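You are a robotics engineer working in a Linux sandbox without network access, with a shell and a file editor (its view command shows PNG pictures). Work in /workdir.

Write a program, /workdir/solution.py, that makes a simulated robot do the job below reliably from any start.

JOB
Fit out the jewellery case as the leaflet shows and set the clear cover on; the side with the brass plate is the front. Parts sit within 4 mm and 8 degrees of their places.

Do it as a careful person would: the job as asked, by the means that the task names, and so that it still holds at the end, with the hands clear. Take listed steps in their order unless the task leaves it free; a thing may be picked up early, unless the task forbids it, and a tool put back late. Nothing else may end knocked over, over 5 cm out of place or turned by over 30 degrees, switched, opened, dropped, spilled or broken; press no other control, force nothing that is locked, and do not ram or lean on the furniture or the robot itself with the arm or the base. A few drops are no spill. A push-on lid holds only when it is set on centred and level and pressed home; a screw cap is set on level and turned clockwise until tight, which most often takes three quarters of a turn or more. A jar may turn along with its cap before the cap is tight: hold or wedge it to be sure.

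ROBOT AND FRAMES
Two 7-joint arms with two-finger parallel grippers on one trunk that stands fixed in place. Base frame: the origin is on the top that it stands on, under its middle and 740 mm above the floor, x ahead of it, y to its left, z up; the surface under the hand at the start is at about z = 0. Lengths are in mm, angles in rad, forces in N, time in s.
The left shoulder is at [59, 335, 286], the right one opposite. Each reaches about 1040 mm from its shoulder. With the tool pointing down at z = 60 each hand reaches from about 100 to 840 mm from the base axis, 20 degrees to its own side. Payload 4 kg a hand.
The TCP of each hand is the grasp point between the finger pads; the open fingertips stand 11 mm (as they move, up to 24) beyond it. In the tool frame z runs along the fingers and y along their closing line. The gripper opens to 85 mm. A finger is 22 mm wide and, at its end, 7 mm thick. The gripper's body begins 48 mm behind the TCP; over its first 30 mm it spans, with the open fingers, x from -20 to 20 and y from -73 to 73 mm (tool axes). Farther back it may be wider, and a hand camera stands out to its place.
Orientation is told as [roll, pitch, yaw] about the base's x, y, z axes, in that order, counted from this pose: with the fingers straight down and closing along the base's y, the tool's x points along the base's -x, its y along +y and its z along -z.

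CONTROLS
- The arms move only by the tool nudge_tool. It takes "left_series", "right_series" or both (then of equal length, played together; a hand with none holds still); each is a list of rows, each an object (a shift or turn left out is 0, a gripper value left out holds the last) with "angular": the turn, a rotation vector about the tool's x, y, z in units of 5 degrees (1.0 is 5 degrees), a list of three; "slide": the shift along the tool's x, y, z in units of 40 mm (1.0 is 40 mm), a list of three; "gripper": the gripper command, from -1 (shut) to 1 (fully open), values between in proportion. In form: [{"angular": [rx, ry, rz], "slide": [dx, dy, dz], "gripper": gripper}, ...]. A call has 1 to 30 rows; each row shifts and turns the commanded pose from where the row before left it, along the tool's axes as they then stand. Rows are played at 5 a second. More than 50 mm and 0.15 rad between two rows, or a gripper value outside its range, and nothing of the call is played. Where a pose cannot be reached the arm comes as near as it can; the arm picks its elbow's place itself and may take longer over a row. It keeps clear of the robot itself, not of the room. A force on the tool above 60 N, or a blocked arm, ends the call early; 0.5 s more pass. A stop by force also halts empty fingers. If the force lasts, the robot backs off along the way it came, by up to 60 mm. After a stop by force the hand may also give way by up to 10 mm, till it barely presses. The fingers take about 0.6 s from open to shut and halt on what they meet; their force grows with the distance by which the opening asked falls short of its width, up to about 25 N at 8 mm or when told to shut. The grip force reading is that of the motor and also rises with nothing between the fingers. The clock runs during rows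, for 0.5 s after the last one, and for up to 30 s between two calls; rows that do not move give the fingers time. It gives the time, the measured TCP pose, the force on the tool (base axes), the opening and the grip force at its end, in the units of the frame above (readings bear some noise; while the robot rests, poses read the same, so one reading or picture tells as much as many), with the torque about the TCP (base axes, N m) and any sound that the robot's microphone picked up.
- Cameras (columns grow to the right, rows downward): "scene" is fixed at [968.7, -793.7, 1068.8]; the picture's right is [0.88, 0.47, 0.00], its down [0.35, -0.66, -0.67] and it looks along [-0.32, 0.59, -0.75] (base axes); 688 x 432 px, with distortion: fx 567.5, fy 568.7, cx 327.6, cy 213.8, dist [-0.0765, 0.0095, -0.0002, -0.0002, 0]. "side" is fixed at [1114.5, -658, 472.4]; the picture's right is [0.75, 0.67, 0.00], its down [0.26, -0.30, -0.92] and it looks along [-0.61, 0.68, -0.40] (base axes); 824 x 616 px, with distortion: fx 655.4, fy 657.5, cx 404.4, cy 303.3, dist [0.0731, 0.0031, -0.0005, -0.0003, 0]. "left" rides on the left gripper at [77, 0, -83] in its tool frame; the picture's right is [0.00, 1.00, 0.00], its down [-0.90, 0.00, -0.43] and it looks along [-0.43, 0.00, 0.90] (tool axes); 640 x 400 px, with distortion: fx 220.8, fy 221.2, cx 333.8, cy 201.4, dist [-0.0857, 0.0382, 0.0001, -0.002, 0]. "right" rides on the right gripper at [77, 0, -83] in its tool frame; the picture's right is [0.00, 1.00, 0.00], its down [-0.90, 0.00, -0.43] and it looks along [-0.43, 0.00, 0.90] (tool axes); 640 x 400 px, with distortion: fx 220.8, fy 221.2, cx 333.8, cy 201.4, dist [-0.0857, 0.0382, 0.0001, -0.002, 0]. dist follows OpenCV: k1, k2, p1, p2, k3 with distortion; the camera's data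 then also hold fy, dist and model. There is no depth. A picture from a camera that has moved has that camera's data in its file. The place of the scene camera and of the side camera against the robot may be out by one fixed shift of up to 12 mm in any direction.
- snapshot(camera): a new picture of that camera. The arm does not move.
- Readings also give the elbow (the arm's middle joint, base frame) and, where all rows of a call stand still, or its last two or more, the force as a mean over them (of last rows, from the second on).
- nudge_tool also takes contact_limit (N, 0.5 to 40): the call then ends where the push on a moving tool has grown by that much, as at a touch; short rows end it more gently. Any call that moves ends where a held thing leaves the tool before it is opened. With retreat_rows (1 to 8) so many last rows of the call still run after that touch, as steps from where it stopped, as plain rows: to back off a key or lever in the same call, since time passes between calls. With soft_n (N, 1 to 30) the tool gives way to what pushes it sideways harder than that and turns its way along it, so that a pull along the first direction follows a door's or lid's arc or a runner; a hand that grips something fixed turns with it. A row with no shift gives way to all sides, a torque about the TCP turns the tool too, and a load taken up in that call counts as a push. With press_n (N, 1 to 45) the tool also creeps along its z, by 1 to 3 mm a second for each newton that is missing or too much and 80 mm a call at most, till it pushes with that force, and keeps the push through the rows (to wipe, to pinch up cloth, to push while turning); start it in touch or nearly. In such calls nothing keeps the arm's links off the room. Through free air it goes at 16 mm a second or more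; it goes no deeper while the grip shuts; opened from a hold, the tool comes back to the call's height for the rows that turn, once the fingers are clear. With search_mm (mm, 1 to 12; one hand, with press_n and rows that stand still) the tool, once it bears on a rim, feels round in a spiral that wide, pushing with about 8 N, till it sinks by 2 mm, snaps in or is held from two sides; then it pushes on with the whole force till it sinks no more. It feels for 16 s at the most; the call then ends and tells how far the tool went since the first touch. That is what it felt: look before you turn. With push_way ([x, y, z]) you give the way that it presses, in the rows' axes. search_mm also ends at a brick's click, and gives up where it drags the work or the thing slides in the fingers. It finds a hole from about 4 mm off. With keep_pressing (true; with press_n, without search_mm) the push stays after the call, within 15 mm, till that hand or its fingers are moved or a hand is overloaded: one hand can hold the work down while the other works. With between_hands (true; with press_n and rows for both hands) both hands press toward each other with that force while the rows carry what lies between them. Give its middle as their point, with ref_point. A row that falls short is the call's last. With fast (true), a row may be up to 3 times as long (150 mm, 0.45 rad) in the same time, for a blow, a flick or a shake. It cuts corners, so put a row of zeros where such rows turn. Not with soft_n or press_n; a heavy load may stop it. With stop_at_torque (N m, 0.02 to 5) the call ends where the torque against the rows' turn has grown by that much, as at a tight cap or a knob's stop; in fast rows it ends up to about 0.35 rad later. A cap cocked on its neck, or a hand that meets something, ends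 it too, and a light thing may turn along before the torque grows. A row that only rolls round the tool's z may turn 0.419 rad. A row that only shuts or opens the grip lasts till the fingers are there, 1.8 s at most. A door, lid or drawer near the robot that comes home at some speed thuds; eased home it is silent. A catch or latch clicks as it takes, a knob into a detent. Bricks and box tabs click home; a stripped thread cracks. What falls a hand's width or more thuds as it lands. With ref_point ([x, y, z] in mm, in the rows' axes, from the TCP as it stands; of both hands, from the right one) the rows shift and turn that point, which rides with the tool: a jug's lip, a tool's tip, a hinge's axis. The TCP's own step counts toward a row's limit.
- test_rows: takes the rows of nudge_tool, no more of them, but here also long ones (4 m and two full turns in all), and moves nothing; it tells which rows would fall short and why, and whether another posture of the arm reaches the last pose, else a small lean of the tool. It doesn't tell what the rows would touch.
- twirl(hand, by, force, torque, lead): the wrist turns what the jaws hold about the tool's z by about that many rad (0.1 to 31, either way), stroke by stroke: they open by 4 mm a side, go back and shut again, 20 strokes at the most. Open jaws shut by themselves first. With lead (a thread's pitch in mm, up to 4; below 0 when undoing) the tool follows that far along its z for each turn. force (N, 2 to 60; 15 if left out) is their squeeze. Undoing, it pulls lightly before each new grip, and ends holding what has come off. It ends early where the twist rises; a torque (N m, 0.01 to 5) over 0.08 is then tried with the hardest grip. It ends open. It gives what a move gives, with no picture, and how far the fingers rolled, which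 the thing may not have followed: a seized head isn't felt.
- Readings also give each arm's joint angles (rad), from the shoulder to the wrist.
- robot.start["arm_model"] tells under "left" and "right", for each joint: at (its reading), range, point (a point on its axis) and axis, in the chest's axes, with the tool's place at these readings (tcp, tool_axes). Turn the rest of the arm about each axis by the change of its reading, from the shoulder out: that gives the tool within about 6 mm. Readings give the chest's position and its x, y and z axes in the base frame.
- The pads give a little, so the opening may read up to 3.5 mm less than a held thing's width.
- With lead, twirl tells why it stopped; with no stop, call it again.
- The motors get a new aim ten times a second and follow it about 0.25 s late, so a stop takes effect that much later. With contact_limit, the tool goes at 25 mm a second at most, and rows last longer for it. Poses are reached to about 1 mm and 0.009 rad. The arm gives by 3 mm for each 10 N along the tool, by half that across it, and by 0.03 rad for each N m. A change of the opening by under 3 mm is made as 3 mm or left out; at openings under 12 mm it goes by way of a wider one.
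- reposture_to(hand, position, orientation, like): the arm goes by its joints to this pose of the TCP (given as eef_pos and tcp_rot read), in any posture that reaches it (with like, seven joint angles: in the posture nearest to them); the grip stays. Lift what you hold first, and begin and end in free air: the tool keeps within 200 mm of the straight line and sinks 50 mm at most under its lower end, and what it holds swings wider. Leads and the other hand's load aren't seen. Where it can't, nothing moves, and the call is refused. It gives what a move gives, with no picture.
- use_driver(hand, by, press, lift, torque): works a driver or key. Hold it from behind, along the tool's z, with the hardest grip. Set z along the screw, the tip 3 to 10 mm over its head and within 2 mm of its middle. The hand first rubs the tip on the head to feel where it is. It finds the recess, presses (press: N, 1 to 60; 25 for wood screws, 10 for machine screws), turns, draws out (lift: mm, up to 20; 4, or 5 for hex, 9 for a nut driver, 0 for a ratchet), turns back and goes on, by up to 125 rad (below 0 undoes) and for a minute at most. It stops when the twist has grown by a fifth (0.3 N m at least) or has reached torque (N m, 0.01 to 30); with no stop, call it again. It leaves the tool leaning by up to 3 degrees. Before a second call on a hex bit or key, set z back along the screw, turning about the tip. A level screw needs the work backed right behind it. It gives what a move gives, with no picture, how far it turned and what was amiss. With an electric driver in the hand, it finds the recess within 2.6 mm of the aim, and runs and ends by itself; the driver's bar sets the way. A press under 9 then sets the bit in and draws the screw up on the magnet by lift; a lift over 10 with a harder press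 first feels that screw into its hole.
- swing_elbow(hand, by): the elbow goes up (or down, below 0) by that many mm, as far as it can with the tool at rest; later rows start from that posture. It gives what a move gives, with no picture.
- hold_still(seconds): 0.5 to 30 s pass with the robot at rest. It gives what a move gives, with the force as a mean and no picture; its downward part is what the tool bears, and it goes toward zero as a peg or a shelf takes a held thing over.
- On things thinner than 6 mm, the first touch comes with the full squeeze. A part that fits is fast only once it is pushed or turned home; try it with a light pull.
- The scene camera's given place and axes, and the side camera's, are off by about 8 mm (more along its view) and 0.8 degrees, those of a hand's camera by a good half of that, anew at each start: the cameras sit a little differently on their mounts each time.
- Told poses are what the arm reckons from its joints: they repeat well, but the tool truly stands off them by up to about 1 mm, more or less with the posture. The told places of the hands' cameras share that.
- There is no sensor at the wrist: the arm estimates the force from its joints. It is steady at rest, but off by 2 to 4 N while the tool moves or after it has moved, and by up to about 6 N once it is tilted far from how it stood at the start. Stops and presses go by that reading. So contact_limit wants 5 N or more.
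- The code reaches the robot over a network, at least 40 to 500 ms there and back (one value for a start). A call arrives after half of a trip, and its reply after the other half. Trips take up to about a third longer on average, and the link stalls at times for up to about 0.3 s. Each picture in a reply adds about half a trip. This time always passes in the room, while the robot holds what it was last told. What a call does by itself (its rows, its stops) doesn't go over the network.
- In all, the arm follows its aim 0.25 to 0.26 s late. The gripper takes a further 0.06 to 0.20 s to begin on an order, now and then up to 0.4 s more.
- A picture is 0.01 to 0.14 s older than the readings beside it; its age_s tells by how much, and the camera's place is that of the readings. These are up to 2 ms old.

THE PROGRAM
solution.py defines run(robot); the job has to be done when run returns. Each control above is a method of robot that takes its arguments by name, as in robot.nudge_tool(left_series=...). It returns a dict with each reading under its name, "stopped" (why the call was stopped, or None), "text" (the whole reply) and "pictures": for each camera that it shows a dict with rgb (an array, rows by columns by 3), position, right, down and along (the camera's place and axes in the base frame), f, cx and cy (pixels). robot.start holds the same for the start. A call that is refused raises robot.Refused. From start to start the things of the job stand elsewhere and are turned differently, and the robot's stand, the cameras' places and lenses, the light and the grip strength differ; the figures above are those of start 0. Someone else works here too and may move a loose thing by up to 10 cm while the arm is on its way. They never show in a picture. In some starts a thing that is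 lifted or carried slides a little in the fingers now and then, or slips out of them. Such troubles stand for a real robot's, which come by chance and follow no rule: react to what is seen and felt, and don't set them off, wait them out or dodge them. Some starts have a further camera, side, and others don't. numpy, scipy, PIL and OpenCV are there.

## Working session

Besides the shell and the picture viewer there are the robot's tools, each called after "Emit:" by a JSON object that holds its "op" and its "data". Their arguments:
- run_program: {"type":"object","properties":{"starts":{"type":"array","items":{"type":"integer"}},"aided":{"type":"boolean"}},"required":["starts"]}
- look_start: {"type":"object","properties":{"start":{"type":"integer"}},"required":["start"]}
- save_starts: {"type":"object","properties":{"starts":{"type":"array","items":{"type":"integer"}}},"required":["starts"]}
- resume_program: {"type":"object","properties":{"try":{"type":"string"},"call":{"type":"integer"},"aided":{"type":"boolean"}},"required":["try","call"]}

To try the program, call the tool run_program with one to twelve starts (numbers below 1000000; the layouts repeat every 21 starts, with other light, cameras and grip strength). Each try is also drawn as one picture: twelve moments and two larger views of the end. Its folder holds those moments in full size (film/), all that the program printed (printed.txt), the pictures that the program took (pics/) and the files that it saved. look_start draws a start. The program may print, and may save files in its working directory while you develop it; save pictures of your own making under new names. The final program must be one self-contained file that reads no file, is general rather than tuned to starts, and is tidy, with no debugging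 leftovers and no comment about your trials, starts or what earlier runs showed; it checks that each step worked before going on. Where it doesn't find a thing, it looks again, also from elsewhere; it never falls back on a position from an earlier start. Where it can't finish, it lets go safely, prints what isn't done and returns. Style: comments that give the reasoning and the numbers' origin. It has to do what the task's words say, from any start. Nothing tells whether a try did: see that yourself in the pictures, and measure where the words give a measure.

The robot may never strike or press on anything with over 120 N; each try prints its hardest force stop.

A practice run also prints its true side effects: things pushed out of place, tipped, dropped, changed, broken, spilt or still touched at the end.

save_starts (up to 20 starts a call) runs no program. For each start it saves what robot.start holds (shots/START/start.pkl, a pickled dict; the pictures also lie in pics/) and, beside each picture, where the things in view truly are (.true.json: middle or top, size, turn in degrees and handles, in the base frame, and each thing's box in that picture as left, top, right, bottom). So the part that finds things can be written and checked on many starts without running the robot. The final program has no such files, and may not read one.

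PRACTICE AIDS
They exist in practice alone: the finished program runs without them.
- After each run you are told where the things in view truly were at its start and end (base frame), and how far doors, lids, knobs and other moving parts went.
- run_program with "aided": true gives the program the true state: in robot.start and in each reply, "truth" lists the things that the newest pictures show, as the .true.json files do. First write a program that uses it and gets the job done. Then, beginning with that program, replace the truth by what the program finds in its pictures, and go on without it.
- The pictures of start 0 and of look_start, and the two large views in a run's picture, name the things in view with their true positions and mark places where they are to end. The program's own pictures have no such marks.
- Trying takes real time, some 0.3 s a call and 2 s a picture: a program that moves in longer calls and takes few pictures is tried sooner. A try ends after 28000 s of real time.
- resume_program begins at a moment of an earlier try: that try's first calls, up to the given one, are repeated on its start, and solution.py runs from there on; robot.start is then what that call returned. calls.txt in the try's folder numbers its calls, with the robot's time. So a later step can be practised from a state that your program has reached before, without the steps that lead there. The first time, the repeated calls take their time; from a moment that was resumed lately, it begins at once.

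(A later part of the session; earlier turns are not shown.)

View /workdir/runs/014_start2/film.png

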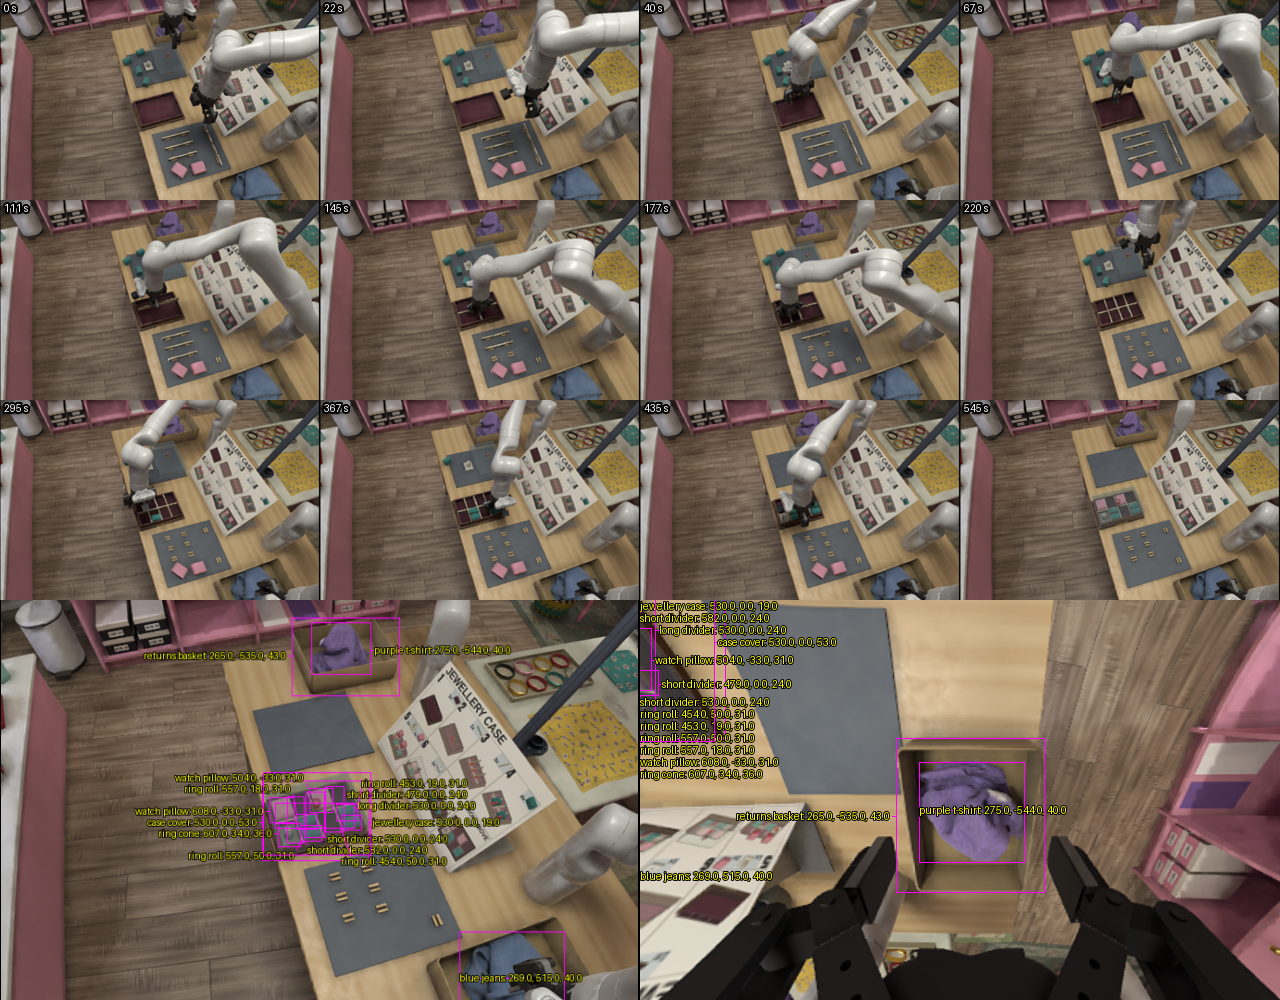

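```bash
cd /workdir; grep -v "pic s" runs/014_start2/log.txt | cut -c1-230
```

```text
31 103s calibrated right 0.88 <1.0 2.8 -4.6|-0.2 0.2 0.2> <531.0 8.2 -0.1|-0.0 -0.0 0.8> ERR(1 0 -0|-0 tilt 0/0)
42 159s calibrated left 0.86 <-1.8 -1.6 3.2|0.3 0.5 -0.2> <529.8 7.2 0.0|0.1 -0.0 0.8> ERR(-0 -1 0|-0 tilt 0/0)
42 159s gold [-0.06 1.14] back 278.00
42 179s found long divider <342.4 251.3 18.0|-0.0 0.0 88.8> ERR(-2 0 0|-0 tilt 0/0)
42 179s found short divider <492.3 162.9 18.0|0.0 0.0 178.7> ERR(0 -0 0|-0 tilt 0/0)
42 179s found short divider <494.1 263.2 18.0|0.0 0.0 179.0> ERR(0 0 0|0 tilt 0/0)
42 179s found short divider <493.1 213.9 21.0|0.1 -0.2 178.9> ERR(0 1 3|-0 tilt 0/0)
42 179s found ring roll <608.6 -347.5 23.7|5.3 10.4 18.7> ERR(2 0 1|-1 tilt 12/13)
42 179s found ring roll <516.1 -391.7 24.4|-0.0 -0.0 15.0> ERR(1 -1 -1|-2 tilt 0/0)
42 179s found ring roll <541.8 -169.6 24.4|-0.0 0.0 61.8> ERR(1 0 -1|1 tilt 0/0)
42 179s found ring roll <560.8 -253.8 24.4|0.0 0.0 91.9> ERR(1 0 -1|2 tilt 0/0)
42 179s found ring cone <495.7 -284.1 9.0|0.4 -0.3 -0.0> ERR(1 1 2|-0 tilt 0/0)
42 179s found watch pillow <532.6 319.3 24.4|0.0 -0.0 37.4> ERR(-0 0 -1|-1 tilt 0/0)
42 179s found watch pillow <449.6 333.8 24.4|0.0 -0.0 89.2> ERR(-1 -0 -1|0 tilt 0/0)
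42 179s found cover <383.0 -284.3 6.2|0.0 0.1 90.0> ERR(1 1 0|-0 tilt 0/0)
42 179s ==== 0 long divider
42 179s   plan 10.76 
46 216s inspect long divider <343.1 250.0 18.0|0.0 -0.0 88.8> 0.92 was <342.4 251.3 18.0|-0.0 0.0 88.8> ERR(-1 -1 0|-0 tilt 0/0)
46 216s   plan 10.76 
50 228s gripped long divider 3.90 20.1 aim <342.6 224.5 41.5|180.0 0.0 -91.2> off <0.6 -0.8 0.6|-0.1 0.0 0.2> [ 1.8 -1.3  0.3]
51 229s   in hand 0.98 moved <0.7 0.5 0.0|0.0 0.0 0.2> ERR(-1 -0 -0|-0 tilt 0/0)
53 247s   case 0.88 <0.2 -0.3 0.3|0.1 -0.0 0.1> ERR(-0 -0 0|-0 tilt 0/0)
53 247s   held 0.98 <-0.3 -0.6 -0.0|0.0 0.0 -0.6> loose 0.97 <-0.2 -0.6 1.2|0.0 1.9 -0.6> ERR(-1 0 -1|0 tilt 0/0)
53 247s   miss <0.7 -1.9 20.0|-0.2 -0.0 -0.7>
55 252s   case 0.84 <0.3 -0.2 0.0|-0.0 -0.0 -0.1> ERR(-1 -0 0|-0 tilt 0/0)
55 252s   held 0.98 <-0.3 -0.2 -0.0|-0.0 0.0 -0.3> loose 0.99 <-0.2 -0.4 3.0|-0.0 1.4 -0.4> ERR(-0 -1 0|0 tilt 0/0)
55 252s   miss <-0.4 1.2 1.0|-0.2 0.1 0.6>
56 270s STOP stopped in row 26 (left hand): the force on the tool changed by as much as was asked; the commanded pose now lies on the row's line, as far along as the tool got <558.2 8.4 47.1|179.4 0.2 0.8> 3.90 [0.  0.4 0.5]
56 270s   inserted, short by -0.27 [0.  0.4 0.5] 3.90
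63 285s   case 0.76 <-0.5 0.2 -0.2|-0.0 -0.0 0.0> ERR(-0 -0 0|-0 tilt 0/0)
63 285s   check 0.91 [0.89 0.39] <-0.3 -0.2 0.0|-0.0 0.0 -0.1> ERR(-1 -0 0|-0 tilt 0/0)
63 285s ==== 1 short divider
63 285s   plan 10.45 
63 285s   plan 10.40 
63 285s   plan 10.45 
67 291s inspect short divider <492.6 264.1 15.5|-0.0 -0.3 178.8> 0.83 was <494.1 263.2 18.0|0.0 0.0 179.0> ERR(-1 1 -2|-0 tilt 0/0)
67 291s   plan 10.44 
71 303s gripped short divider 3.90 20.4 aim <472.7 264.5 39.1|-180.0 0.3 -1.2> off <1.0 0.9 -1.0|-0.0 0.0 -0.1> [ 3.2 -0.8  2.3]
72 304s   in hand 0.97 moved <-0.3 -0.3 0.0|-0.0 0.0 -0.2> ERR(-1 0 -2|-0 tilt 0/0)
74 314s   case 0.84 <0.3 0.1 -0.4|-0.0 -0.1 0.1> ERR(-0 -1 -0|-0 tilt 0/0)
74 314s   held 0.97 <-0.1 0.4 -0.0|0.0 0.0 0.3> loose 1.00 <-0.5 0.2 6.0|-0.0 0.2 0.2> ERR(-1 1 -2|0 tilt 0/0)
74 314s   miss <0.3 0.5 18.3|0.2 -0.2 0.4>
76 318s   case 0.85 <-0.2 0.3 0.0|-0.0 0.0 -0.0> ERR(-0 -1 -0|-0 tilt 0/0)
76 318s   held 0.94 <-0.0 0.4 -0.0|0.0 0.0 0.3> loose 0.97 <0.4 0.3 5.1|-0.0 0.9 0.3> ERR(-0 1 -3|-0 tilt 0/0)
76 318s   miss <0.5 0.3 0.4|0.2 -0.1 0.0>
77 335s STOP stopped in row 28 (left hand): the force on the tool changed by as much as was asked; the commanded pose now lies on the row's line, as far along as the tool got <530.0 26.8 46.1|180.0 0.2 -89.1> 3.90 [ 2.5  1.1 -0.7]
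77 335s   inserted, short by -2.69 [ 2.5  1.1 -0.7] 3.90
84 349s   case 0.85 <-0.2 0.5 0.5|-0.0 -0.1 -0.0> ERR(0 -0 0|-0 tilt 0/0)
84 349s   check 0.94 [0.85 0.61] <-0.1 -0.2 0.0|0.0 0.0 0.1> ERR(-1 -0 1|-0 tilt 0/0)
84 349s ==== 2 short divider
84 349s   plan 10.50 
84 349s   plan 10.50 
88 361s inspect short divider <492.3 213.8 18.0|-0.0 -0.0 178.9> 0.91 was <493.1 213.9 21.0|0.1 -0.2 178.9> ERR(-1 -0 0|-0 tilt 0/0)
88 361s   plan 10.47 
92 375s gripped short divider 3.90 20.4 aim <472.3 214.2 41.5|-180.0 0.0 -1.1> off <-0.2 -0.2 -0.1|-0.0 0.0 -0.1> [1.3 0.1 1.2]
93 376s   in hand 1.00 moved <-0.1 0.1 0.0|0.0 0.0 0.0> ERR(-1 -0 0|-0 tilt 0/1)
95 386s   case 0.83 <-0.8 0.4 0.4|0.1 0.0 0.1> ERR(1 -1 1|-0 tilt 0/0)
95 386s   held 1.00 <-0.2 0.1 0.0|0.0 0.0 0.1> loose 1.00 <0.0 0.0 2.4|0.0 1.6 0.1> ERR(-1 -1 0|0 tilt 0/0)
95 386s   miss <-1.4 0.6 18.7|-0.1 -0.2 0.2>
97 390s   case 0.87 <1.0 -0.8 -0.4|-0.1 -0.1 -0.1> ERR(-0 0 0|-0 tilt 0/0)
97 390s   held 1.00 <-0.1 0.1 0.0|0.0 0.0 0.2> loose 0.99 <-0.7 0.1 3.1|-0.0 1.5 0.2> ERR(-0 -1 1|-0 tilt 0/0)
97 390s   miss <-0.3 0.2 0.4|-0.1 -0.2 -0.2>
98 404s STOP stopped in row 28 (left hand): the force on the tool changed by as much as was asked; the commanded pose now lies on the row's line, as far along as the tool got <581.4 29.3 47.7|180.0 0.0 -89.0> 3.90 [ 1.9 -1.   1.4]
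98 404s   inserted, short by -0.01 [ 1.9 -1.   1.4] 3.90
105 416s   case 0.79 <-0.3 0.4 0.0|0.1 -0.0 0.1> ERR(-1 -0 0|-0 tilt 0/0)
105 416s   check 0.96 [0.91 0.65] <0.2 -0.2 0.0|-0.0 -0.0 -0.0> ERR(-1 -0 0|-0 tilt 0/0)
105 416s ==== 3 short divider
105 416s   plan 10.42 
109 425s inspect short divider <491.2 163.8 18.0|0.0 -0.0 178.8> 0.91 was <492.3 162.9 18.0|0.0 0.0 178.7> ERR(-1 -0 -0|-0 tilt 0/0)
109 425s   plan 10.42 
113 438s gripped short divider 3.90 19.9 aim <471.2 164.3 41.5|180.0 0.0 -1.2> off <0.0 -0.1 -0.3|0.5 -0.2 0.1> [ 2.9 -1.2  0.8]
114 439s   in hand 1.00 moved <-0.3 -0.2 0.0|0.0 -0.0 -0.4> ERR(-1 0 0|-1 tilt 0/0)
116 452s   case 0.80 <0.2 -0.0 -0.3|0.0 0.1 0.1> ERR(-1 -0 -0|-0 tilt 0/0)
116 452s   held 1.00 <-0.2 0.3 -0.0|-0.0 0.0 0.3> loose 0.99 <-0.8 0.2 3.7|-0.0 2.2 0.3> ERR(-0 -1 -0|0 tilt 0/0)
116 452s   miss <-0.9 0.2 20.7|0.2 -0.0 0.2>
118 455s   case 0.81 <0.0 -0.1 -0.0|-0.1 -0.0 -0.1> ERR(-1 -0 -0|-0 tilt 0/0)
118 455s   held 0.97 <-0.2 0.3 -0.0|-0.0 0.0 0.3> loose 0.98 <0.1 0.3 4.2|-0.0 2.7 0.3> ERR(-0 -1 0|-0 tilt 0/0)
118 455s   miss <0.3 0.0 0.3|0.1 0.1 -0.2>
119 470s STOP stopped in row 28 (left hand): the force on the tool changed by as much as was asked; the commanded pose now lies on the row's line, as far along as the tool got <478.8 27.1 47.6|-179.3 0.2 -88.9> 3.90 [1.5 1.1 0.2]
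119 470s   inserted, short by -0.47 [1.5 1.1 0.2] 3.90
126 483s   case 0.52 <-0.5 0.2 -0.2|0.0 0.1 -0.0> ERR(-1 -0 -0|-0 tilt 0/0)
126 483s TROUBLE the short divider does not sit in its place
144 530s   find case [[<531.8 7.4 -0.6|0.0 -0.0 -179.1> 0.83] [<531.8 7.4 -0.6|0.0 -0.0 -179.1> 0.83] [<499.1 6.3 0.0|0.0 -0.0 -91.9> 0.22] [<641.4 9.6 -0.6|0.0 0.0 -179.1> 0.29] [<662.0 -10.8 0.2|0.0 -0.0 -89.3> 0.13]] ERR(1 0 -1
144 530s   check 0.91 [0.51 0.56] <0.2 -1.6 -0.0|-0.0 -0.0 -0.3> ERR(-1 0 -0|-0 tilt 0/0)
144 547s found ring roll <541.9 -170.0 24.4|-0.0 0.0 62.2> ERR(1 0 -1|1 tilt 0/0)
144 547s found ring roll <561.1 -254.1 24.4|0.0 0.0 91.2> ERR(1 -0 -1|1 tilt 0/0)
144 547s found ring roll <608.4 -348.0 24.6|5.8 11.3 19.1> ERR(1 0 2|-1 tilt 13/13)
144 547s found ring roll <516.3 -391.6 25.7|-9.8 1.3 14.2> ERR(1 -1 1|-3 tilt 10/0)
144 547s found ring cone <495.7 -284.3 8.8|0.2 0.8 -0.1> ERR(1 1 2|-0 tilt 1/0)
144 547s found watch pillow <532.3 320.0 24.4|0.0 -0.0 37.8> ERR(-1 -0 -1|-0 tilt 0/0)
144 547s found watch pillow <449.0 334.7 24.4|0.0 0.0 88.8> ERR(-1 -0 -1|-0 tilt 0/0)
144 547s found cover <384.0 -284.6 5.8|0.0 0.1 90.1> ERR(2 0 -0|0 tilt 0/0)
144 547s ==== 4 ring roll
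144 547s   plan 10.61 
144 547s   plan 10.35 
144 547s   plan 12.52 
144 547s   plan 12.18 
149 586s inspect ring roll <558.7 -255.5 18.4|-0.0 -0.0 90.9> 0.71 was <561.1 -254.1 24.4|0.0 0.0 91.2> ERR(-1 -1 -7|1 tilt 0/0)
149 586s   plan 10.35 
153 597s gripped ring roll 45.20 23.6 aim <558.7 -255.5 47.4|-180.0 -0.0 0.9> off <0.5 -0.3 0.4|0.3 -0.0 -0.0> [ 1.   1.2 -0.9]
154 599s   in hand 0.64 moved <0.4 1.3 0.0|-0.0 -0.0 0.3> ERR(-3 0 -7|1 tilt 0/0)
156 610s   case 0.80 <0.8 -0.5 0.7|0.0 0.0 -0.1> ERR(-0 1 0|-0 tilt 0/0)
156 610s   held 0.75 <0.1 0.3 0.0|0.0 0.0 -0.4> loose 0.84 <-0.0 -3.5 6.3|3.2 0.0 -0.8> ERR(1 -3 -7|0 tilt 0/0)
156 610s   miss <-2.0 0.1 19.6|-0.2 0.3 -0.6>
158 614s   case 0.74 <-0.4 0.1 0.2|0.0 0.0 -0.0> ERR(0 1 0|-0 tilt 0/0)
158 614s   held 0.77 <0.0 0.2 0.0|0.0 0.0 -0.7> loose 0.84 <0.2 -2.9 5.7|1.9 0.0 -0.7> ERR(1 -3 -6|1 tilt 0/1)
158 614s   miss <0.5 1.3 -1.2|0.3 -0.3 -0.0>
159 623s STOP stopped in row 12 (right hand): the force on the tool changed by as much as was asked; the commanded pose now lies on the row's line, as far along as the tool got <555.1 56.8 77.0|-179.4 -0.0 91.2> 45.20 [-0.3 -0.5  
159 623s   inserted, short by 17.50 [-0.3 -0.5  1.6] 45.20
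160 633s STOP stopped in row 5 (right hand): it sank and bears again, or is held from two sides; the commanded pose is now the measured one <554.3 56.0 56.6|180.0 0.0 91.6> 45.20 [-0.4  0.1  1.3]
161 635s   searched, short by -0.60 [ 0.5  1.3 -1.2] []
168 648s   case 0.83 <0.2 -0.3 -0.7|-0.0 -0.0 0.0> ERR(0 1 -0|-0 tilt 0/0)
168 648s   check 0.83 [0.95 0.89] <0.2 0.8 -0.0|-0.0 -0.0 -1.1> ERR(1 0 -1|-0 tilt 0/0)
168 648s ==== 5 ring roll
168 648s   plan 10.64 
168 648s   plan 12.55 
168 648s   plan 12.21 
172 656s inspect ring roll <541.6 -170.0 24.4|-0.0 0.0 60.5> 0.75 was <541.9 -170.0 24.4|-0.0 0.0 62.2> ERR(1 -0 -1|-0 tilt 0/0)
172 657s   plan 10.66 
176 666s gripped ring roll 45.20 23.3 aim <541.6 -170.0 53.4|180.0 -0.0 -29.5> off <-0.4 0.2 -0.3|-0.1 -0.0 -0.0> [-0.7  0.4 -0.7]
177 668s   in hand 0.95 moved <0.2 1.9 0.0|0.0 -0.0 1.2> ERR(-1 1 -1|1 tilt 0/0)
179 680s   case 0.75 <-0.2 0.0 0.2|-0.0 0.0 -0.0> ERR(0 1 -0|-0 tilt 0/0)
179 680s   held 0.84 <0.3 -0.7 -0.0|0.0 0.0 -0.3> loose 0.91 <0.4 -0.7 1.5|-3.2 0.0 -0.7> ERR(1 0 -1|0 tilt 0/0)
179 680s   miss <-1.2 -1.7 19.1|-0.0 0.1 -0.4>
181 683s   case 0.77 <-0.1 0.1 0.3|-0.0 0.0 0.0> ERR(0 1 0|-0 tilt 0/0)
181 683s   held 0.78 <0.2 -0.4 -0.0|-0.0 -0.0 -0.1> loose 0.91 <0.0 -0.7 1.5|-2.0 0.0 -0.6> ERR(1 1 -0|1 tilt 0/0)
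181 683s   miss <-0.6 0.7 0.1|-0.0 0.0 0.3>
182 688s STOP stopped in row 8 (right hand): the force on the tool changed by as much as was asked; the commanded pose now lies on the row's line, as far along as the tool got <554.9 27.5 87.5|179.9 0.1 90.0> 45.20 [ 0.9 -0.4  1. 
182 688s   inserted, short by 27.41 [ 0.9 -0.4  1. ] 45.20
184 730s   searched, short by -0.49 [0.9 5.1 4.1] []
186 734s not there <-4.3 -0.4 3.1|0.2 -0.6 -0.0> 004, -1.579]
right_ft_force: [-1.1, 1.1, -2.2]
right_moment: [-0.12, -0.09, -0.23]
right_finger_gap: 53.8
right_grasp_force: 0.1
right_joint angles: [0.347, 0.969, -0.572, 1.161, 0.515, 1.152, 0.637]
right_elbow: [387.1, -218.9, 527.0]
right joints allow a turn about the tool's z of: [4.538, -2.618]
chest position: [-0.0, -0.1, 285.8]
chest axes: [[1.0, 0.0, 0.0], [0.0, 1.0, 0.0], [0.0, 0.0, 1.0]]
192 745s   case 0.82 <0.8 7.0 0.0|-0.1 0.1 -0.6> ERR(1 1 0|0 tilt 0/0)
192 745s   check 0.80 [0.98 0.83] <-1.2 2.1 -0.0|-0.0 -0.0 0.2> ERR(0 1 -0|0 tilt 0/0)
192 745s ==== 6 ring roll
192 745s   plan 12.46 
192 745s   plan 12.11 
196 760s inspect ring roll <515.0 -390.8 24.4|0.0 -0.0 17.2> 0.77 was <516.3 -391.6 25.7|-9.8 1.3 14.2> ERR(-0 0 -1|0 tilt 0/0)
196 760s   plan 10.82 
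200 770s gripped ring roll 44.90 23.6 aim <515.0 -390.8 53.4|-180.0 0.0 -72.8> off <-0.4 0.2 0.5|-0.0 0.3 0.4> [-1.3  1.4  0.4]
201 772s   in hand 0.91 moved <0.7 1.0 -0.0|0.0 -0.0 -0.7> ERR(0 1 -1|-1 tilt 0/0)
203 785s   case 0.82 <-0.5 0.0 0.7|0.1 -0.0 -0.0> ERR(1 1 1|0 tilt 0/0)
203 785s   held 0.75 <0.1 -0.2 0.0|0.0 -0.0 0.1> loose 0.98 <0.1 -0.9 2.3|-0.9 -0.0 0.3> ERR(0 -0 -0|-0 tilt 0/0)
203 785s   miss <-0.1 -0.7 20.6|-0.4 -0.1 0.3>
205 789s   case 0.71 <0.9 0.2 -0.1|0.1 -0.0 0.1> ERR(0 1 1|0 tilt 0/0)
205 789s   held 0.68 <0.5 -0.0 0.0|-0.0 0.0 0.4> loose 0.94 <0.1 -0.9 2.1|-0.8 -0.0 0.4> ERR(1 0 -1|0 tilt 0/0)
205 789s   miss <-0.2 -0.1 0.1|-0.1 0.2 -0.0>
206 806s STOP stopped in row 25 (right hand): the force on the tool changed by as much as was asked; the commanded pose now lies on the row's line, as far along as the tool got <453.6 49.1 59.1|179.8 -0.2 90.2> 44.90 [ 0.8 -1.1  0
206 806s   inserted, short by -1.22 [ 0.8 -1.1  0.6] 44.90
213 821s   case 0.76 <-0.8 0.4 -0.9|-0.0 0.1 -0.2> ERR(1 0 -0|0 tilt 0/0)
213 821s   check 0.88 [0.95 0.91] <-0.6 0.5 -0.0|0.0 0.0 -0.0> ERR(1 -1 -1|0 tilt 0/0)
213 821s ==== 7 ring roll
213 821s   plan 12.49 
217 836s inspect ring roll <607.2 -347.5 22.7|7.6 12.7 20.4> 0.78 was <608.4 -348.0 24.6|5.8 11.3 19.1> ERR(0 0 -0|0 tilt 15/13)
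217 836s   plan 12.74 
221 845s gripped ring roll 45.20 23.5 aim <614.5 -348.9 50.8|167.1 7.4 -71.3> off <0.1 0.1 -0.3|-0.0 -0.2 -0.2> [-0.1  0.2 -0.1]
222 847s   in hand 0.82 moved <1.3 0.6 0.0|-0.0 -0.0 0.4> ERR(0 1 -0|1 tilt 15/13)
224 861s   case 0.77 <0.2 -0.5 0.5|-0.0 -0.1 0.1> ERR(1 1 0|0 tilt 0/0)
224 861s   held 0.88 <-0.3 -0.4 -0.0|0.0 0.0 -0.3> loose 0.92 <-0.4 -0.7 3.0|-4.9 0.0 -0.2> ERR(0 1 -1|0 tilt 0/4)
224 861s   miss <-2.0 -1.0 19.0|-0.2 0.2 -0.1>
226 864s   case 0.79 <0.2 -0.2 0.2|0.0 0.0 0.0> ERR(1 1 1|0 tilt 0/0)
226 864s   held 0.87 <-0.3 -0.3 -0.0|0.0 0.0 -0.3> loose 0.89 <-0.6 -0.8 3.1|-4.6 0.0 -0.3> ERR(0 0 -1|1 tilt 0/3)
226 864s   miss <-0.5 -0.5 0.5|-0.1 -0.0 -0.3>
227 876s STOP stopped in row 22 (right hand): the force on the tool changed by as much as was asked; the commanded pose now lies on the row's line, as far along as the tool got <453.2 18.3 59.8|179.8 0.6 90.5> 45.20 [ 0.8 -0.7  1.
227 876s   inserted, short by -0.56 [ 0.8 -0.7  1.4] 45.20
234 889s   case 0.84 <-0.1 0.1 -0.6|-0.1 -0.0 -0.0> ERR(1 1 0|0 tilt 0/0)
234 889s   check 0.86 [0.99 0.94] <0.4 -0.0 0.0|0.0 -0.0 -0.1> ERR(1 1 -0|0 tilt 0/0)
234 889s ==== 8 ring cone
234 889s   plan 10.60 
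238 901s inspect ring cone <495.6 -284.5 6.0|0.0 -0.0 0.0> 0.84 was <495.7 -284.3 8.8|0.2 0.8 -0.1> ERR(1 0 -1|0 tilt 0/0)
238 901s   plan 10.49 
242 916s gripped ring cone 20.30 24.3 aim <495.6 -284.5 52.5|-180.0 -0.0 0.0> off <0.7 0.1 -0.4|-0.0 -0.0 -0.3> [-0.2  0.3 -0.1]
243 917s   in hand 0.87 moved <-0.8 0.7 0.0|0.0 -0.0 0.2> ERR(-0 1 -1|0 tilt 0/0)
245 927s   case 0.73 <0.5 0.6 -0.2|0.0 -0.1 -0.1> ERR(0 0 -0|0 tilt 0/0)
245 927s   held 0.87 <-0.1 0.0 0.0|-0.0 -0.0 -0.7> loose 0.85 <0.4 0.1 0.7|0.0 -0.4 -0.6> ERR(-1 0 -1|-0 tilt 0/0)
245 927s   miss <0.5 -0.9 19.8|-0.0 -0.1 -0.5>
247 932s   case 0.71 <-0.4 0.0 -0.1|-0.0 0.0 0.1> ERR(1 0 -0|0 tilt 0/0)
247 932s   held 0.80 <-0.1 0.1 0.0|-0.0 -0.0 -0.7> loose 0.88 <0.9 0.2 2.1|0.0 0.5 -0.7> ERR(0 0 -1|0 tilt 0/0)
247 932s   miss <-0.2 0.2 0.0|-0.1 0.1 -0.2>
248 944s STOP stopped in row 27 (right hand): the force on the tool changed by as much as was asked; the commanded pose now lies on the row's line, as far along as the tool got <608.6 33.8 58.2|179.8 0.0 0.8> 20.30 [-0.5  1.6  1.5
248 944s   inserted, short by -0.86 [-0.5  1.6  1.5] 20.30
255 960s   case 0.83 <0.7 -0.8 -0.4|0.1 -0.3 -0.1> ERR(0 1 -1|0 tilt 0/0)
255 960s   check 0.87 [0.01 0.07] <0.9 -0.0 0.0|-0.0 -0.0 1.0> ERR(1 1 -1|1 tilt 0/0)
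255 960s ==== 9 watch pillow
255 960s   plan 11.05 
255 960s   plan 10.73 
260 974s inspect watch pillow <449.5 335.0 24.4|-0.0 0.0 89.2> 0.97 was <449.0 334.7 24.4|0.0 0.0 88.8> ERR(-0 0 -1|0 tilt 0/0)
260 974s   plan 10.73 
264 984s gripped watch pillow 37.40 21.8 aim <449.5 335.0 53.4|180.0 -0.0 -0.8> off <0.4 0.1 -0.5|0.0 0.2 0.2> [2.6 0.9 3.4]
265 985s   in hand 0.60 moved <-0.4 0.5 -0.0|0.0 0.0 0.6> ERR(-1 -0 -1|1 tilt 0/0)
267 994s   case 0.74 <0.6 1.1 1.1|-0.1 0.1 0.1> ERR(-0 0 1|0 tilt 0/0)
267 994s   held 0.57 <-0.1 -0.5 0.0|0.0 -0.0 -0.4> loose 0.67 <-3.1 -0.6 0.1|0.8 -0.0 -0.9> ERR(-1 0 -0|0 tilt 0/1)
267 994s   miss <0.2 -0.7 18.1|-0.3 0.2 -0.2>
269 997s   case 0.76 <0.2 -0.1 -0.7|0.0 -0.0 -0.1> ERR(-1 0 -0|0 tilt 0/0)
269 997s   held 0.48 <-0.1 -0.5 0.0|0.0 -0.0 -0.2> loose 0.69 <-3.4 -0.9 1.4|-0.5 -0.0 -0.9> ERR(-1 -1 0|0 tilt 0/1)
269 997s   miss <0.4 0.5 0.5|-0.2 0.2 0.0>
271 1012s   inserted, short by -0.12 [-2.1  1.2  6.5] 37.40
273 1018s not there <-0.5 0.6 5.0|-0.4 -0.1 0.1> 0.002, -3.135]
right_ft_force: [-0.3, 1.7, -0.2]
right_moment: [-0.19, 0.04, -0.11]
right_finger_gap: 85.0
right_grasp_force: 0.0
right_joint angles: [-0.45, 0.225, 0.134, 1.562, -0.031, 1.361, 0.595]
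right_elbow: [143.1, -376.0, 696.1]
left joints allow a turn about the tool's z of: [2.443, -4.189]
chest position: [-0.0, -0.1, 285.8]
chest axes: [[1.0, 0.0, 0.0], [0.0, 1.0, 0.0], [0.0, 0.0, 1.0]]
279 1026s   case 0.72 <-0.7 0.2 0.2|-0.0 -0.0 -0.1> ERR(0 -0 -0|0 tilt 0/0)
279 1026s   check 0.87 [0.63 0.64] <0.9 -0.1 0.0|0.0 0.0 -0.2> ERR(-0 -0 -1|-0 tilt 0/0)
279 1026s ==== 10 watch pillow
279 1026s   plan 10.64 
283 1035s inspect watch pillow <532.5 320.3 24.4|0.0 -0.0 38.4> 0.94 was <532.3 320.0 24.4|0.0 -0.0 37.8> ERR(-1 0 -1|0 tilt 0/0)
283 1035s   plan 10.63 
287 1044s gripped watch pillow 37.80 23.1 aim <532.5 320.3 53.4|-180.0 0.0 -51.6> off <-0.2 -0.8 -2.0|0.1 -0.3 0.1> [ 2.1 -0.9  4. ]
288 1046s   in hand 0.59 moved <-0.2 0.3 0.0|0.0 0.0 -0.7> ERR(-1 0 0|-0 tilt 0/0)
290 1052s   case 0.76 <0.3 0.4 0.2|0.0 0.1 0.0> ERR(-0 -0 0|0 tilt 0/0)
290 1052s   held 0.44 <-0.1 -0.2 -0.0|0.0 -0.0 0.2> loose 0.58 <-0.2 9.1 -7.7|-3.7 -0.0 0.1> ERR(0 0 0|-0 tilt 0/0)
290 1052s   miss <0.7 0.1 18.0|-0.2 -0.2 0.4>
292 1055s   case 0.74 <-0.3 -0.4 -0.0|-0.0 -0.0 -0.1> ERR(0 -0 0|0 tilt 0/0)
292 1055s   held 0.51 <-0.1 -0.2 -0.0|0.0 -0.0 0.3> loose 0.61 <-3.2 -0.7 0.7|0.7 0.0 0.1> ERR(-1 0 0|0 tilt 0/0)
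292 1055s   miss <-0.2 -1.2 1.0|-0.1 0.1 0.1>
294 1069s   inserted, short by -0.50 [-1.5  1.   9.4] 37.40
296 1075s not there <-0.1 -0.4 5.7|0.0 0.1 0.0>  -0.002, -3.135]
right_ft_force: [-0.8, 1.2, -0.4]
right_moment: [-0.1, 0.0, -0.09]
right_finger_gap: 85.0
right_grasp_force: 0.1
right_joint angles: [-0.45, 0.225, 0.134, 1.562, -0.031, 1.361, 0.595]
right_elbow: [143.1, -376.0, 696.1]
left joints allow a turn about the tool's z of: [2.793, -4.538]
chest position: [-0.0, -0.1, 285.8]
chest axes: [[1.0, 0.0, 0.0], [0.0, 1.0, 0.0], [0.0, 0.0, 1.0]]
302 1083s   case 0.76 <0.1 -0.1 -0.4|-0.1 0.0 0.1> ERR(-0 0 -0|0 tilt 0/0)
302 1083s   check 0.82 [0.84 0.62] <-0.6 0.3 -0.0|-0.0 -0.0 -0.3> ERR(-0 -0 -1|-0 tilt 0/0)
302 1083s ==== 11 cover
302 1083s   plan 10.40 
303 1090s not there <3.3 2.2 -3.2|0.3 -0.2 0.4>  -0.002, -3.135]
right_ft_force: [-0.1, 1.3, 0.1]
right_moment: [-0.11, 0.06, -0.1]
right_finger_gap: 85.0
right_grasp_force: 0.0
right_joint angles: [-0.45, 0.225, 0.134, 1.562, -0.031, 1.361, 0.595]
right_elbow: [143.1, -376.0, 696.1]
left joints allow a turn about the tool's z of: [3.491, -3.665]
chest position: [-0.0, -0.1, 285.8]
chest axes: [[1.0, 0.0, 0.0], [0.0, 1.0, 0.0], [0.0, 0.0, 1.0]]
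308 1100s inspect cover <382.8 -284.3 6.3|0.1 0.0 90.1> 1.00 was <384.0 -284.6 5.8|0.0 0.1 90.1> ERR(1 1 0|0 tilt 0/0)
308 1100s   plan 10.40 
312 1111s gripped cover 21.80 24.0 aim <382.9 -284.3 92.7|180.0 0.1 0.1> off <-1.1 0.1 0.1|0.2 -0.4 0.0> [-0.5  1.   0.4]
313 1113s   in hand 0.72 moved <0.4 -0.2 0.0|0.0 -0.0 0.2> ERR(1 0 0|0 tilt 0/0)
315 1121s   case 0.69 <-1.5 -1.3 0.8|0.0 0.1 -0.1> ERR(1 1 0|0 tilt 0/0)
315 1121s   held 0.87 <-0.9 -0.0 -0.0|0.0 0.0 -0.0> loose 0.86 <-0.9 0.0 0.0|0.0 0.0 -0.0> ERR(2 1 -0|0 tilt 0/0)
315 1121s   miss <-0.6 1.5 18.3|0.3 0.4 0.0>
317 1124s   case 0.83 <1.0 0.7 -0.1|-0.0 0.0 0.0> ERR(0 1 0|0 tilt 0/0)
317 1124s   held 0.66 <-0.5 -0.2 -0.0|-0.0 0.0 -0.1> loose 0.88 <-0.1 -0.1 0.7|0.1 0.0 -0.1> ERR(1 1 -1|-0 tilt 0/0)
317 1124s   miss <-0.4 -0.6 0.3|-0.0 -0.3 -0.0>
319 1136s STOP stopped in row 3 (right hand): the force on the tool changed by as much as was asked; the commanded pose now lies on the row's line, as far along as the tool got <529.3 -0.2 98.1|-179.8 0.4 89.9> 21.80 [-0.6  1.  -2
319 1136s   inserted, short by 1.70 [-0.6  1.  -2.4] 21.80
326 1145s   case 0.73 <-0.5 -0.6 0.2|0.0 -0.0 0.1> ERR(1 1 1|0 tilt 0/0)
326 1145s   check 1.00 <0.5 -0.1 1.9|-0.1 0.1 -0.3> ERR(0 1 0|-0 tilt 0/0)
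328 1150s end
```

```bash
cd /workdir; grep -v "pic s" runs/014_start3/log.txt | grep -E "====|TROUBLE|inspect|STOP.*left the|plan.*\[|spots|short by|check|find case|in hand|held" | cut -c1-260 | sed -n 1,200p | awk 'NR>22'
```

```text
105 461s inspect short divider <594.7 479.3 18.0|0.0 -0.0 -179.9> 0.91 was <595.7 480.0 18.0|-0.0 -0.0 179.9> ERR(1 -1 0|0 tilt 0/0)
110 475s   in hand 1.00 moved <-0.3 0.4 0.0|-0.0 0.0 0.1> ERR(1 0 0|0 tilt 0/0)
112 485s   held 1.00 <-0.0 0.1 0.0|0.0 0.0 -0.0> loose 1.00 <-0.6 0.0 -0.7|0.0 7.2 -0.0> ERR(1 -0 0|0 tilt 0/0)
114 490s   held 1.00 <-0.2 0.1 0.0|-0.0 0.0 0.0> loose 0.97 <-2.9 0.0 2.1|0.0 3.0 0.0> ERR(1 -0 0|1 tilt 0/0)
115 503s   inserted, short by 0.21 [-0.2  0.   2.4] 3.90
122 518s   check 0.96 [0.85 0.54] <-0.0 0.1 -0.0|-0.0 -0.0 -0.3> ERR(1 -0 -0|0 tilt 0/0)
122 518s ==== 4 ring roll
127 535s inspect ring roll <604.1 -182.8 24.4|-0.0 0.0 97.7> 0.88 was <604.3 -182.5 24.4|0.0 0.0 97.4> ERR(-1 0 -1|-0 tilt 0/0)
132 546s   in hand 0.91 moved <-0.1 0.8 -0.0|-0.0 0.0 0.8> ERR(-2 -0 -1|0 tilt 0/0)
134 557s   held 0.65 <0.0 -0.3 0.0|-0.0 -0.0 -0.1> loose 0.92 <0.5 -1.1 2.0|-1.3 0.0 -0.7> ERR(-1 -0 -0|1 tilt 0/0)
136 562s   held 0.66 <0.2 -0.4 0.0|0.0 -0.0 -0.3> loose 0.89 <0.1 -0.6 1.4|-2.3 0.0 -0.5> ERR(-1 -0 -1|1 tilt 0/0)
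137 575s   inserted, short by -1.29 [1.1 0.2 0.6] 45.30
144 594s   check 0.73 [0.65 0.92] <0.6 0.1 0.0|0.0 -0.0 -1.7> ERR(-1 0 -0|-0 tilt 0/0)
144 594s ==== 5 ring roll
149 616s inspect ring roll <678.9 23.3 24.4|-0.0 0.0 105.6> 0.91 was <677.8 23.4 24.4|-0.0 0.0 105.2> ERR(1 -1 -1|1 tilt 0/0)
154 634s   in hand 0.91 moved <-0.8 0.3 -0.0|0.0 0.0 -0.2> ERR(1 -0 -1|0 tilt 0/0)
156 642s   held 0.92 <0.4 -0.1 0.0|-0.0 0.0 -0.2> loose 0.97 <1.0 1.1 -1.2|-4.1 -0.0 -0.5> ERR(1 -0 -1|0 tilt 0/0)
158 645s   held 0.93 <0.3 -0.2 0.0|-0.0 -0.0 -0.0> loose 0.94 <0.4 0.1 -0.4|-1.4 -0.0 0.1> ERR(0 -0 -1|-0 tilt 0/0)
159 655s   inserted, short by -0.45 [-0.8  0.6  0.6] 45.30
166 669s   check 0.87 [0.66 0.68] <0.3 0.4 -0.0|0.0 -0.0 -0.1> ERR(0 -0 -1|0 tilt 0/0)
166 669s ==== 6 ring roll
171 691s inspect ring roll <680.9 -48.3 24.4|0.0 -0.0 -96.4> 0.74 was <680.9 -48.2 25.1|5.1 -1.0 -96.0> ERR(-0 -0 -1|1 tilt 0/0)
176 705s   in hand 0.92 moved <0.6 -1.7 -0.0|0.0 0.0 -0.0> ERR(-2 -1 -1|1 tilt 0/0)
178 712s   held 0.65 <-1.1 0.7 0.0|-0.0 -0.0 0.3> loose 0.97 <-1.0 1.5 1.9|0.7 -0.0 -0.3> ERR(-1 0 -0|1 tilt 1/0)
180 715s   held 0.76 <-0.4 0.6 0.0|0.0 0.0 0.0> loose 0.92 <-0.7 1.1 1.4|1.6 0.0 -0.5> ERR(-1 0 -1|1 tilt 0/0)
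181 724s   inserted, short by -0.01 [ 0.3 -0.2  1.5] 45.30
188 736s   check 0.83 [0.71 0.92] <-0.6 0.2 -0.0|0.0 0.0 -1.1> ERR(-1 0 -1|-1 tilt 0/0)
188 736s ==== 7 ring roll
192 747s spots [[476. 472.] [646. -14.] [ 648. -156.] [488. 438.] [608.  -8.] [ 606. -162.] [494. 382.] [444. 488.] [656. -48.] [ 658. -122.] [656. -86.] [482. 508.]]
192 747s   plan 35.41 [[right <731.5 -126.5 15.0|90.0 0.0 -107.8> <714.3 -121.0 36.5|-180.0 -40.0 -17.8>] [right <648.0 -156.0 24.4|0.0 0.0 180.0> <648.0 -177.5 42.5|-180.0 50.0 -90.0>] [right <648.0 -156.0 24.4|0.0 0.0 180.0> <648.0 -156.0 53.4|180.0 0.0 90.0
196 759s inspect ring roll <732.2 -126.6 15.0|90.0 -0.0 -108.6> 0.65 was <731.5 -126.5 15.0|90.0 0.0 -107.8> ERR(-2 1 0|-1 tilt 90/90)
196 760s   plan 47.49 [[right <733.8 -127.2 15.0|90.0 0.0 71.8> <733.8 -127.2 30.1|180.0 0.0 -18.2>] [right <646.0 -14.0 21.0|90.0 0.0 180.0> <646.0 -14.0 36.1|180.0 -0.0 90.0>] [left <646.0 -14.0 21.0|90.0 0.0 180.0> <646.0 -0.1 32.6|-180.0 -50.0 -90.0>] [lef
201 775s   in hand 0.94 moved <-0.9 0.0 0.2|-0.0 0.1 -0.0> ERR(-0 -1 0|-0 tilt 90/90)
205 799s ==== 7 ring roll
209 813s spots [[476. 470.] [ 648. -158.] [488. 436.] [ 612. -164.] [494. 382.] [444. 486.] [ 656. -122.] [656. -86.] [482. 506.] [446. 450.]]
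209 814s   plan 46.14 [[right <646.2 -14.2 21.1|90.0 0.0 -180.0> <646.2 -14.2 36.2|180.0 0.0 90.0>] [right <648.0 -158.0 21.0|90.0 0.0 30.0> <648.0 -158.0 36.1|180.0 -0.0 -60.0>] [right <648.0 -158.0 21.0|90.0 0.0 30.0> <652.2 -165.3 35.7|180.0 30.0 -60.0>] [r
214 833s inspect ring roll <644.3 -13.5 21.0|90.0 0.0 179.7> 0.84 was <646.2 -14.2 21.1|90.0 0.0 -180.0> ERR(-1 0 -0|-0 tilt 90/90)
214 833s   plan 46.10 [[right <644.3 -13.5 21.0|90.0 0.0 179.7> <644.3 -13.5 36.1|180.0 0.0 89.7>] [right <648.0 -158.0 21.0|90.0 0.0 30.0> <648.0 -158.0 36.1|180.0 -0.0 -60.0>] [right <648.0 -158.0 21.0|90.0 0.0 30.0> <652.2 -165.3 35.7|180.0 30.0 -60.0>] [ri
219 847s   in hand 0.94 moved <-1.0 -0.0 0.3|0.0 -0.0 0.0> ERR(1 1 -0|-0 tilt 90/90)
223 874s ==== 7 ring roll
227 886s spots [[476. 470.] [646. -14.] [488. 436.] [608.  -8.] [494. 382.] [444. 486.] [656. -48.] [658. -92.] [482. 506.] [446. 450.]]
227 887s   plan 35.61 [[right <648.2 -157.8 21.3|90.1 -0.1 29.9> <659.2 -176.8 39.6|-179.9 50.1 -60.0>] [right <646.0 -14.0 24.4|0.0 0.0 90.0> <627.6 -14.0 46.3|180.0 -40.0 -0.0>] [right <646.0 -14.0 24.4|0.0 0.0 90.0> <646.0 -14.0 53.4|180.0 0.0 -0.0>] [right
232 903s inspect ring roll <648.7 -155.9 21.0|90.0 -0.0 30.6> 0.84 was <648.2 -157.8 21.3|90.1 -0.1 29.9> ERR(-0 0 0|1 tilt 90/90)
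232 903s   plan 35.65 [[right <648.7 -155.9 21.0|90.0 -0.0 30.6> <659.9 -174.7 39.4|-180.0 50.0 -59.4>] [right <646.0 -14.0 24.4|0.0 0.0 90.0> <627.6 -14.0 46.3|180.0 -40.0 -0.0>] [right <646.0 -14.0 24.4|0.0 0.0 90.0> <646.0 -14.0 53.4|180.0 0.0 -0.0>] [right
237 925s   in hand 0.87 moved <-0.3 -0.2 0.2|0.0 -0.0 -0.0> ERR(-0 -0 -0|1 tilt 90/90)
241 949s ==== 7 ring roll
246 963s inspect ring roll <644.5 -12.8 24.4|0.0 0.0 91.5> 0.75 was <645.7 -13.6 25.2|-0.0 -0.1 90.2> ERR(-0 0 -1|2 tilt 0/0)
251 975s   in hand 0.90 moved <-0.1 0.3 0.0|-0.0 0.0 -0.2> ERR(-1 0 -1|1 tilt 0/0)
252 979s STOP stopped in row 4 (right hand): the held thing left the tool; the commanded pose is now the measured one <603.0 29.5 126.0|179.8 -0.2 3.4> 0.00 [ 1.2 -0.3  0.1]
252 979s TROUBLE the right arm was stopped in row 4 (right hand): the held thing left the tool; the commanded pose is now the measured one
272 1035s   find case [[<543.6 177.5 -0.4|-0.1 0.0 -83.6> 0.81] [<543.6 177.5 -0.4|-0.1 0.0 -83.6> 0.82] [<575.2 211.4 -0.0|0.0 0.0 6.3> 0.19] [<609.7 468.6 -0.0|0.0 0.0 -85.1> 0.12] [<581.2 457.2 0.1|0.0 -0.0 0.2> 0.02]] ERR(-0 -0 -0|0 tilt 0/0)
272 1035s   check 0.80 [-0.07 -0.05] <-0.8 0.9 0.0|0.0 0.0 -0.7> ERR(30 3 -1|-0 tilt 0/0)
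272 1054s ==== 7 ring roll
277 1097s inspect ring roll <642.1 -67.8 24.4|-0.0 -0.0 90.5> 0.85 was <642.5 -67.1 24.4|0.0 0.0 91.5> ERR(-1 0 -1|-2 tilt 0/0)
282 1109s   in hand 0.72 moved <0.3 0.0 0.0|-0.0 0.0 1.2> ERR(-1 0 -1|1 tilt 0/1)
284 1117s   held 0.68 <0.4 -0.2 0.0|0.0 0.0 -0.3> loose 0.94 <-0.2 1.2 -0.8|-5.8 0.1 0.1> ERR(-1 0 -0|0 tilt 0/1)
286 1121s   held 0.99 <0.3 -0.4 0.0|0.0 -0.0 -0.3> loose 0.96 <0.4 -0.8 1.3|-0.8 0.0 -1.0> ERR(-1 1 0|0 tilt 0/1)
287 1131s   inserted, short by -0.74 [ 0.5 -1.1  2.7] 45.30
294 1141s   check 0.81 [0.65 0.69] <0.3 0.4 -0.0|-0.0 -0.0 -0.6> ERR(-1 0 -1|-0 tilt 0/0)
294 1141s ==== 8 ring cone
299 1154s inspect ring cone <595.6 -85.8 6.0|-0.0 0.0 179.7> 0.79 was <594.3 -84.8 6.0|-0.0 0.0 -179.8> ERR(1 -1 -1|-0 tilt 0/0)
304 1161s   in hand 0.91 moved <-0.2 -0.4 -0.0|-0.0 0.0 0.1> ERR(1 -0 -1|-0 tilt 0/0)
306 1167s   held 0.82 <-0.1 0.4 -0.0|0.0 0.0 0.0> loose 0.59 <0.3 -0.6 2.2|-1.1 0.0 0.6> ERR(1 -0 -0|0 tilt 0/0)
308 1169s   held 0.91 <-0.1 0.4 -0.0|0.0 0.0 -0.2> loose 0.48 <0.3 -0.2 1.9|-0.2 -0.0 0.7> ERR(1 -0 0|0 tilt 0/0)
309 1175s   inserted, short by 0.14 [-1.2  0.8  1.8] 20.50
316 1183s   check 0.93 [0.00 0.50] <0.2 -0.0 -0.0|-0.0 -0.0 0.4> ERR(1 -1 -1|-0 tilt 0/0)
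316 1183s ==== 9 watch pillow
320 1190s inspect watch pillow <629.4 532.6 24.4|0.0 0.0 124.5> 0.95 was <628.9 532.2 24.4|0.0 -0.0 124.8> ERR(0 -0 -1|0 tilt 0/0)
325 1197s   in hand 0.69 moved <-0.3 -0.4 0.0|-0.0 -0.0 -0.2> ERR(0 0 -1|-1 tilt 0/0)
327 1202s   held 0.50 <-0.3 -0.3 0.0|0.0 -0.0 0.3> loose 0.75 <-3.5 -0.5 2.0|0.0 -0.0 -1.4> ERR(0 0 0|-0 tilt 0/0)
329 1205s   held 0.72 <0.4 -0.3 -0.0|0.0 0.0 0.1> loose 0.69 <-0.3 -0.5 0.7|-0.6 -0.0 0.3> ERR(0 1 -0|0 tilt 0/0)
331 1215s   inserted, short by -0.05 [-0.4  0.9  1.3] 37.30
338 1225s   check 0.82 [0.58 0.73] <-0.9 0.0 -0.0|0.0 0.0 0.5> ERR(0 -1 -0|-0 tilt 0/0)
338 1225s ==== 10 watch pillow
342 1232s inspect watch pillow <549.5 549.6 24.4|-0.0 -0.0 -90.0> 0.94 was <548.6 550.0 21.6|0.1 0.9 -90.2> ERR(0 -0 -1|0 tilt 0/0)
347 1240s   in hand 0.71 moved <0.2 0.2 0.0|-0.0 -0.0 -0.0> ERR(-0 0 -1|-0 tilt 0/0)
349 1245s   held 0.70 <-0.2 0.3 -0.0|0.0 0.0 -0.0> loose 0.53 <1.6 -3.7 -4.3|0.5 0.0 0.1> ERR(0 1 -0|-0 tilt 0/0)
351 1248s   held 0.70 <0.7 0.1 0.0|-0.0 0.0 0.0> loose 0.48 <-1.8 -3.5 -3.7|-1.5 -0.0 0.5> ERR(1 -1 -0|-0 tilt 0/0)
353 1257s   inserted, short by -0.13 [-1.9  0.5 12.5] 37.30
361 1268s   check 0.93 [0.80 0.59] <-0.9 0.6 0.0|0.0 -0.0 0.4> ERR(1 -0 -0|-0 tilt 0/0)
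361 1268s ==== 11 cover
365 1273s inspect cover <482.9 -86.1 5.5|0.1 -0.0 90.1> 1.00 was <481.5 -85.3 5.5|0.1 -0.0 89.9> ERR(1 -1 -0|0 tilt 0/0)
370 1281s   in hand 0.78 moved <0.2 -0.3 -0.0|0.0 0.0 0.1> ERR(1 -0 -0|0 tilt 0/0)
372 1286s   held 0.80 <0.2 0.0 -0.0|0.0 0.0 0.0> loose 0.79 <-0.1 1.8 -0.6|1.9 -0.0 0.0> ERR(1 0 -0|0 tilt 0/0)
374 1289s   held 0.72 <0.5 -0.0 -0.0|-0.0 -0.0 0.1> loose 0.80 <0.6 1.9 -1.5|2.0 -0.0 0.1> ERR(2 1 -1|0 tilt 0/0)
375 1296s   inserted, short by 3.13 [-0.7  1.  -1.4] 22.10
382 1304s   check 1.00 <-0.3 -0.4 1.5|0.0 -0.0 0.5> ERR(1 0 -1|-0 tilt 0/0)
```

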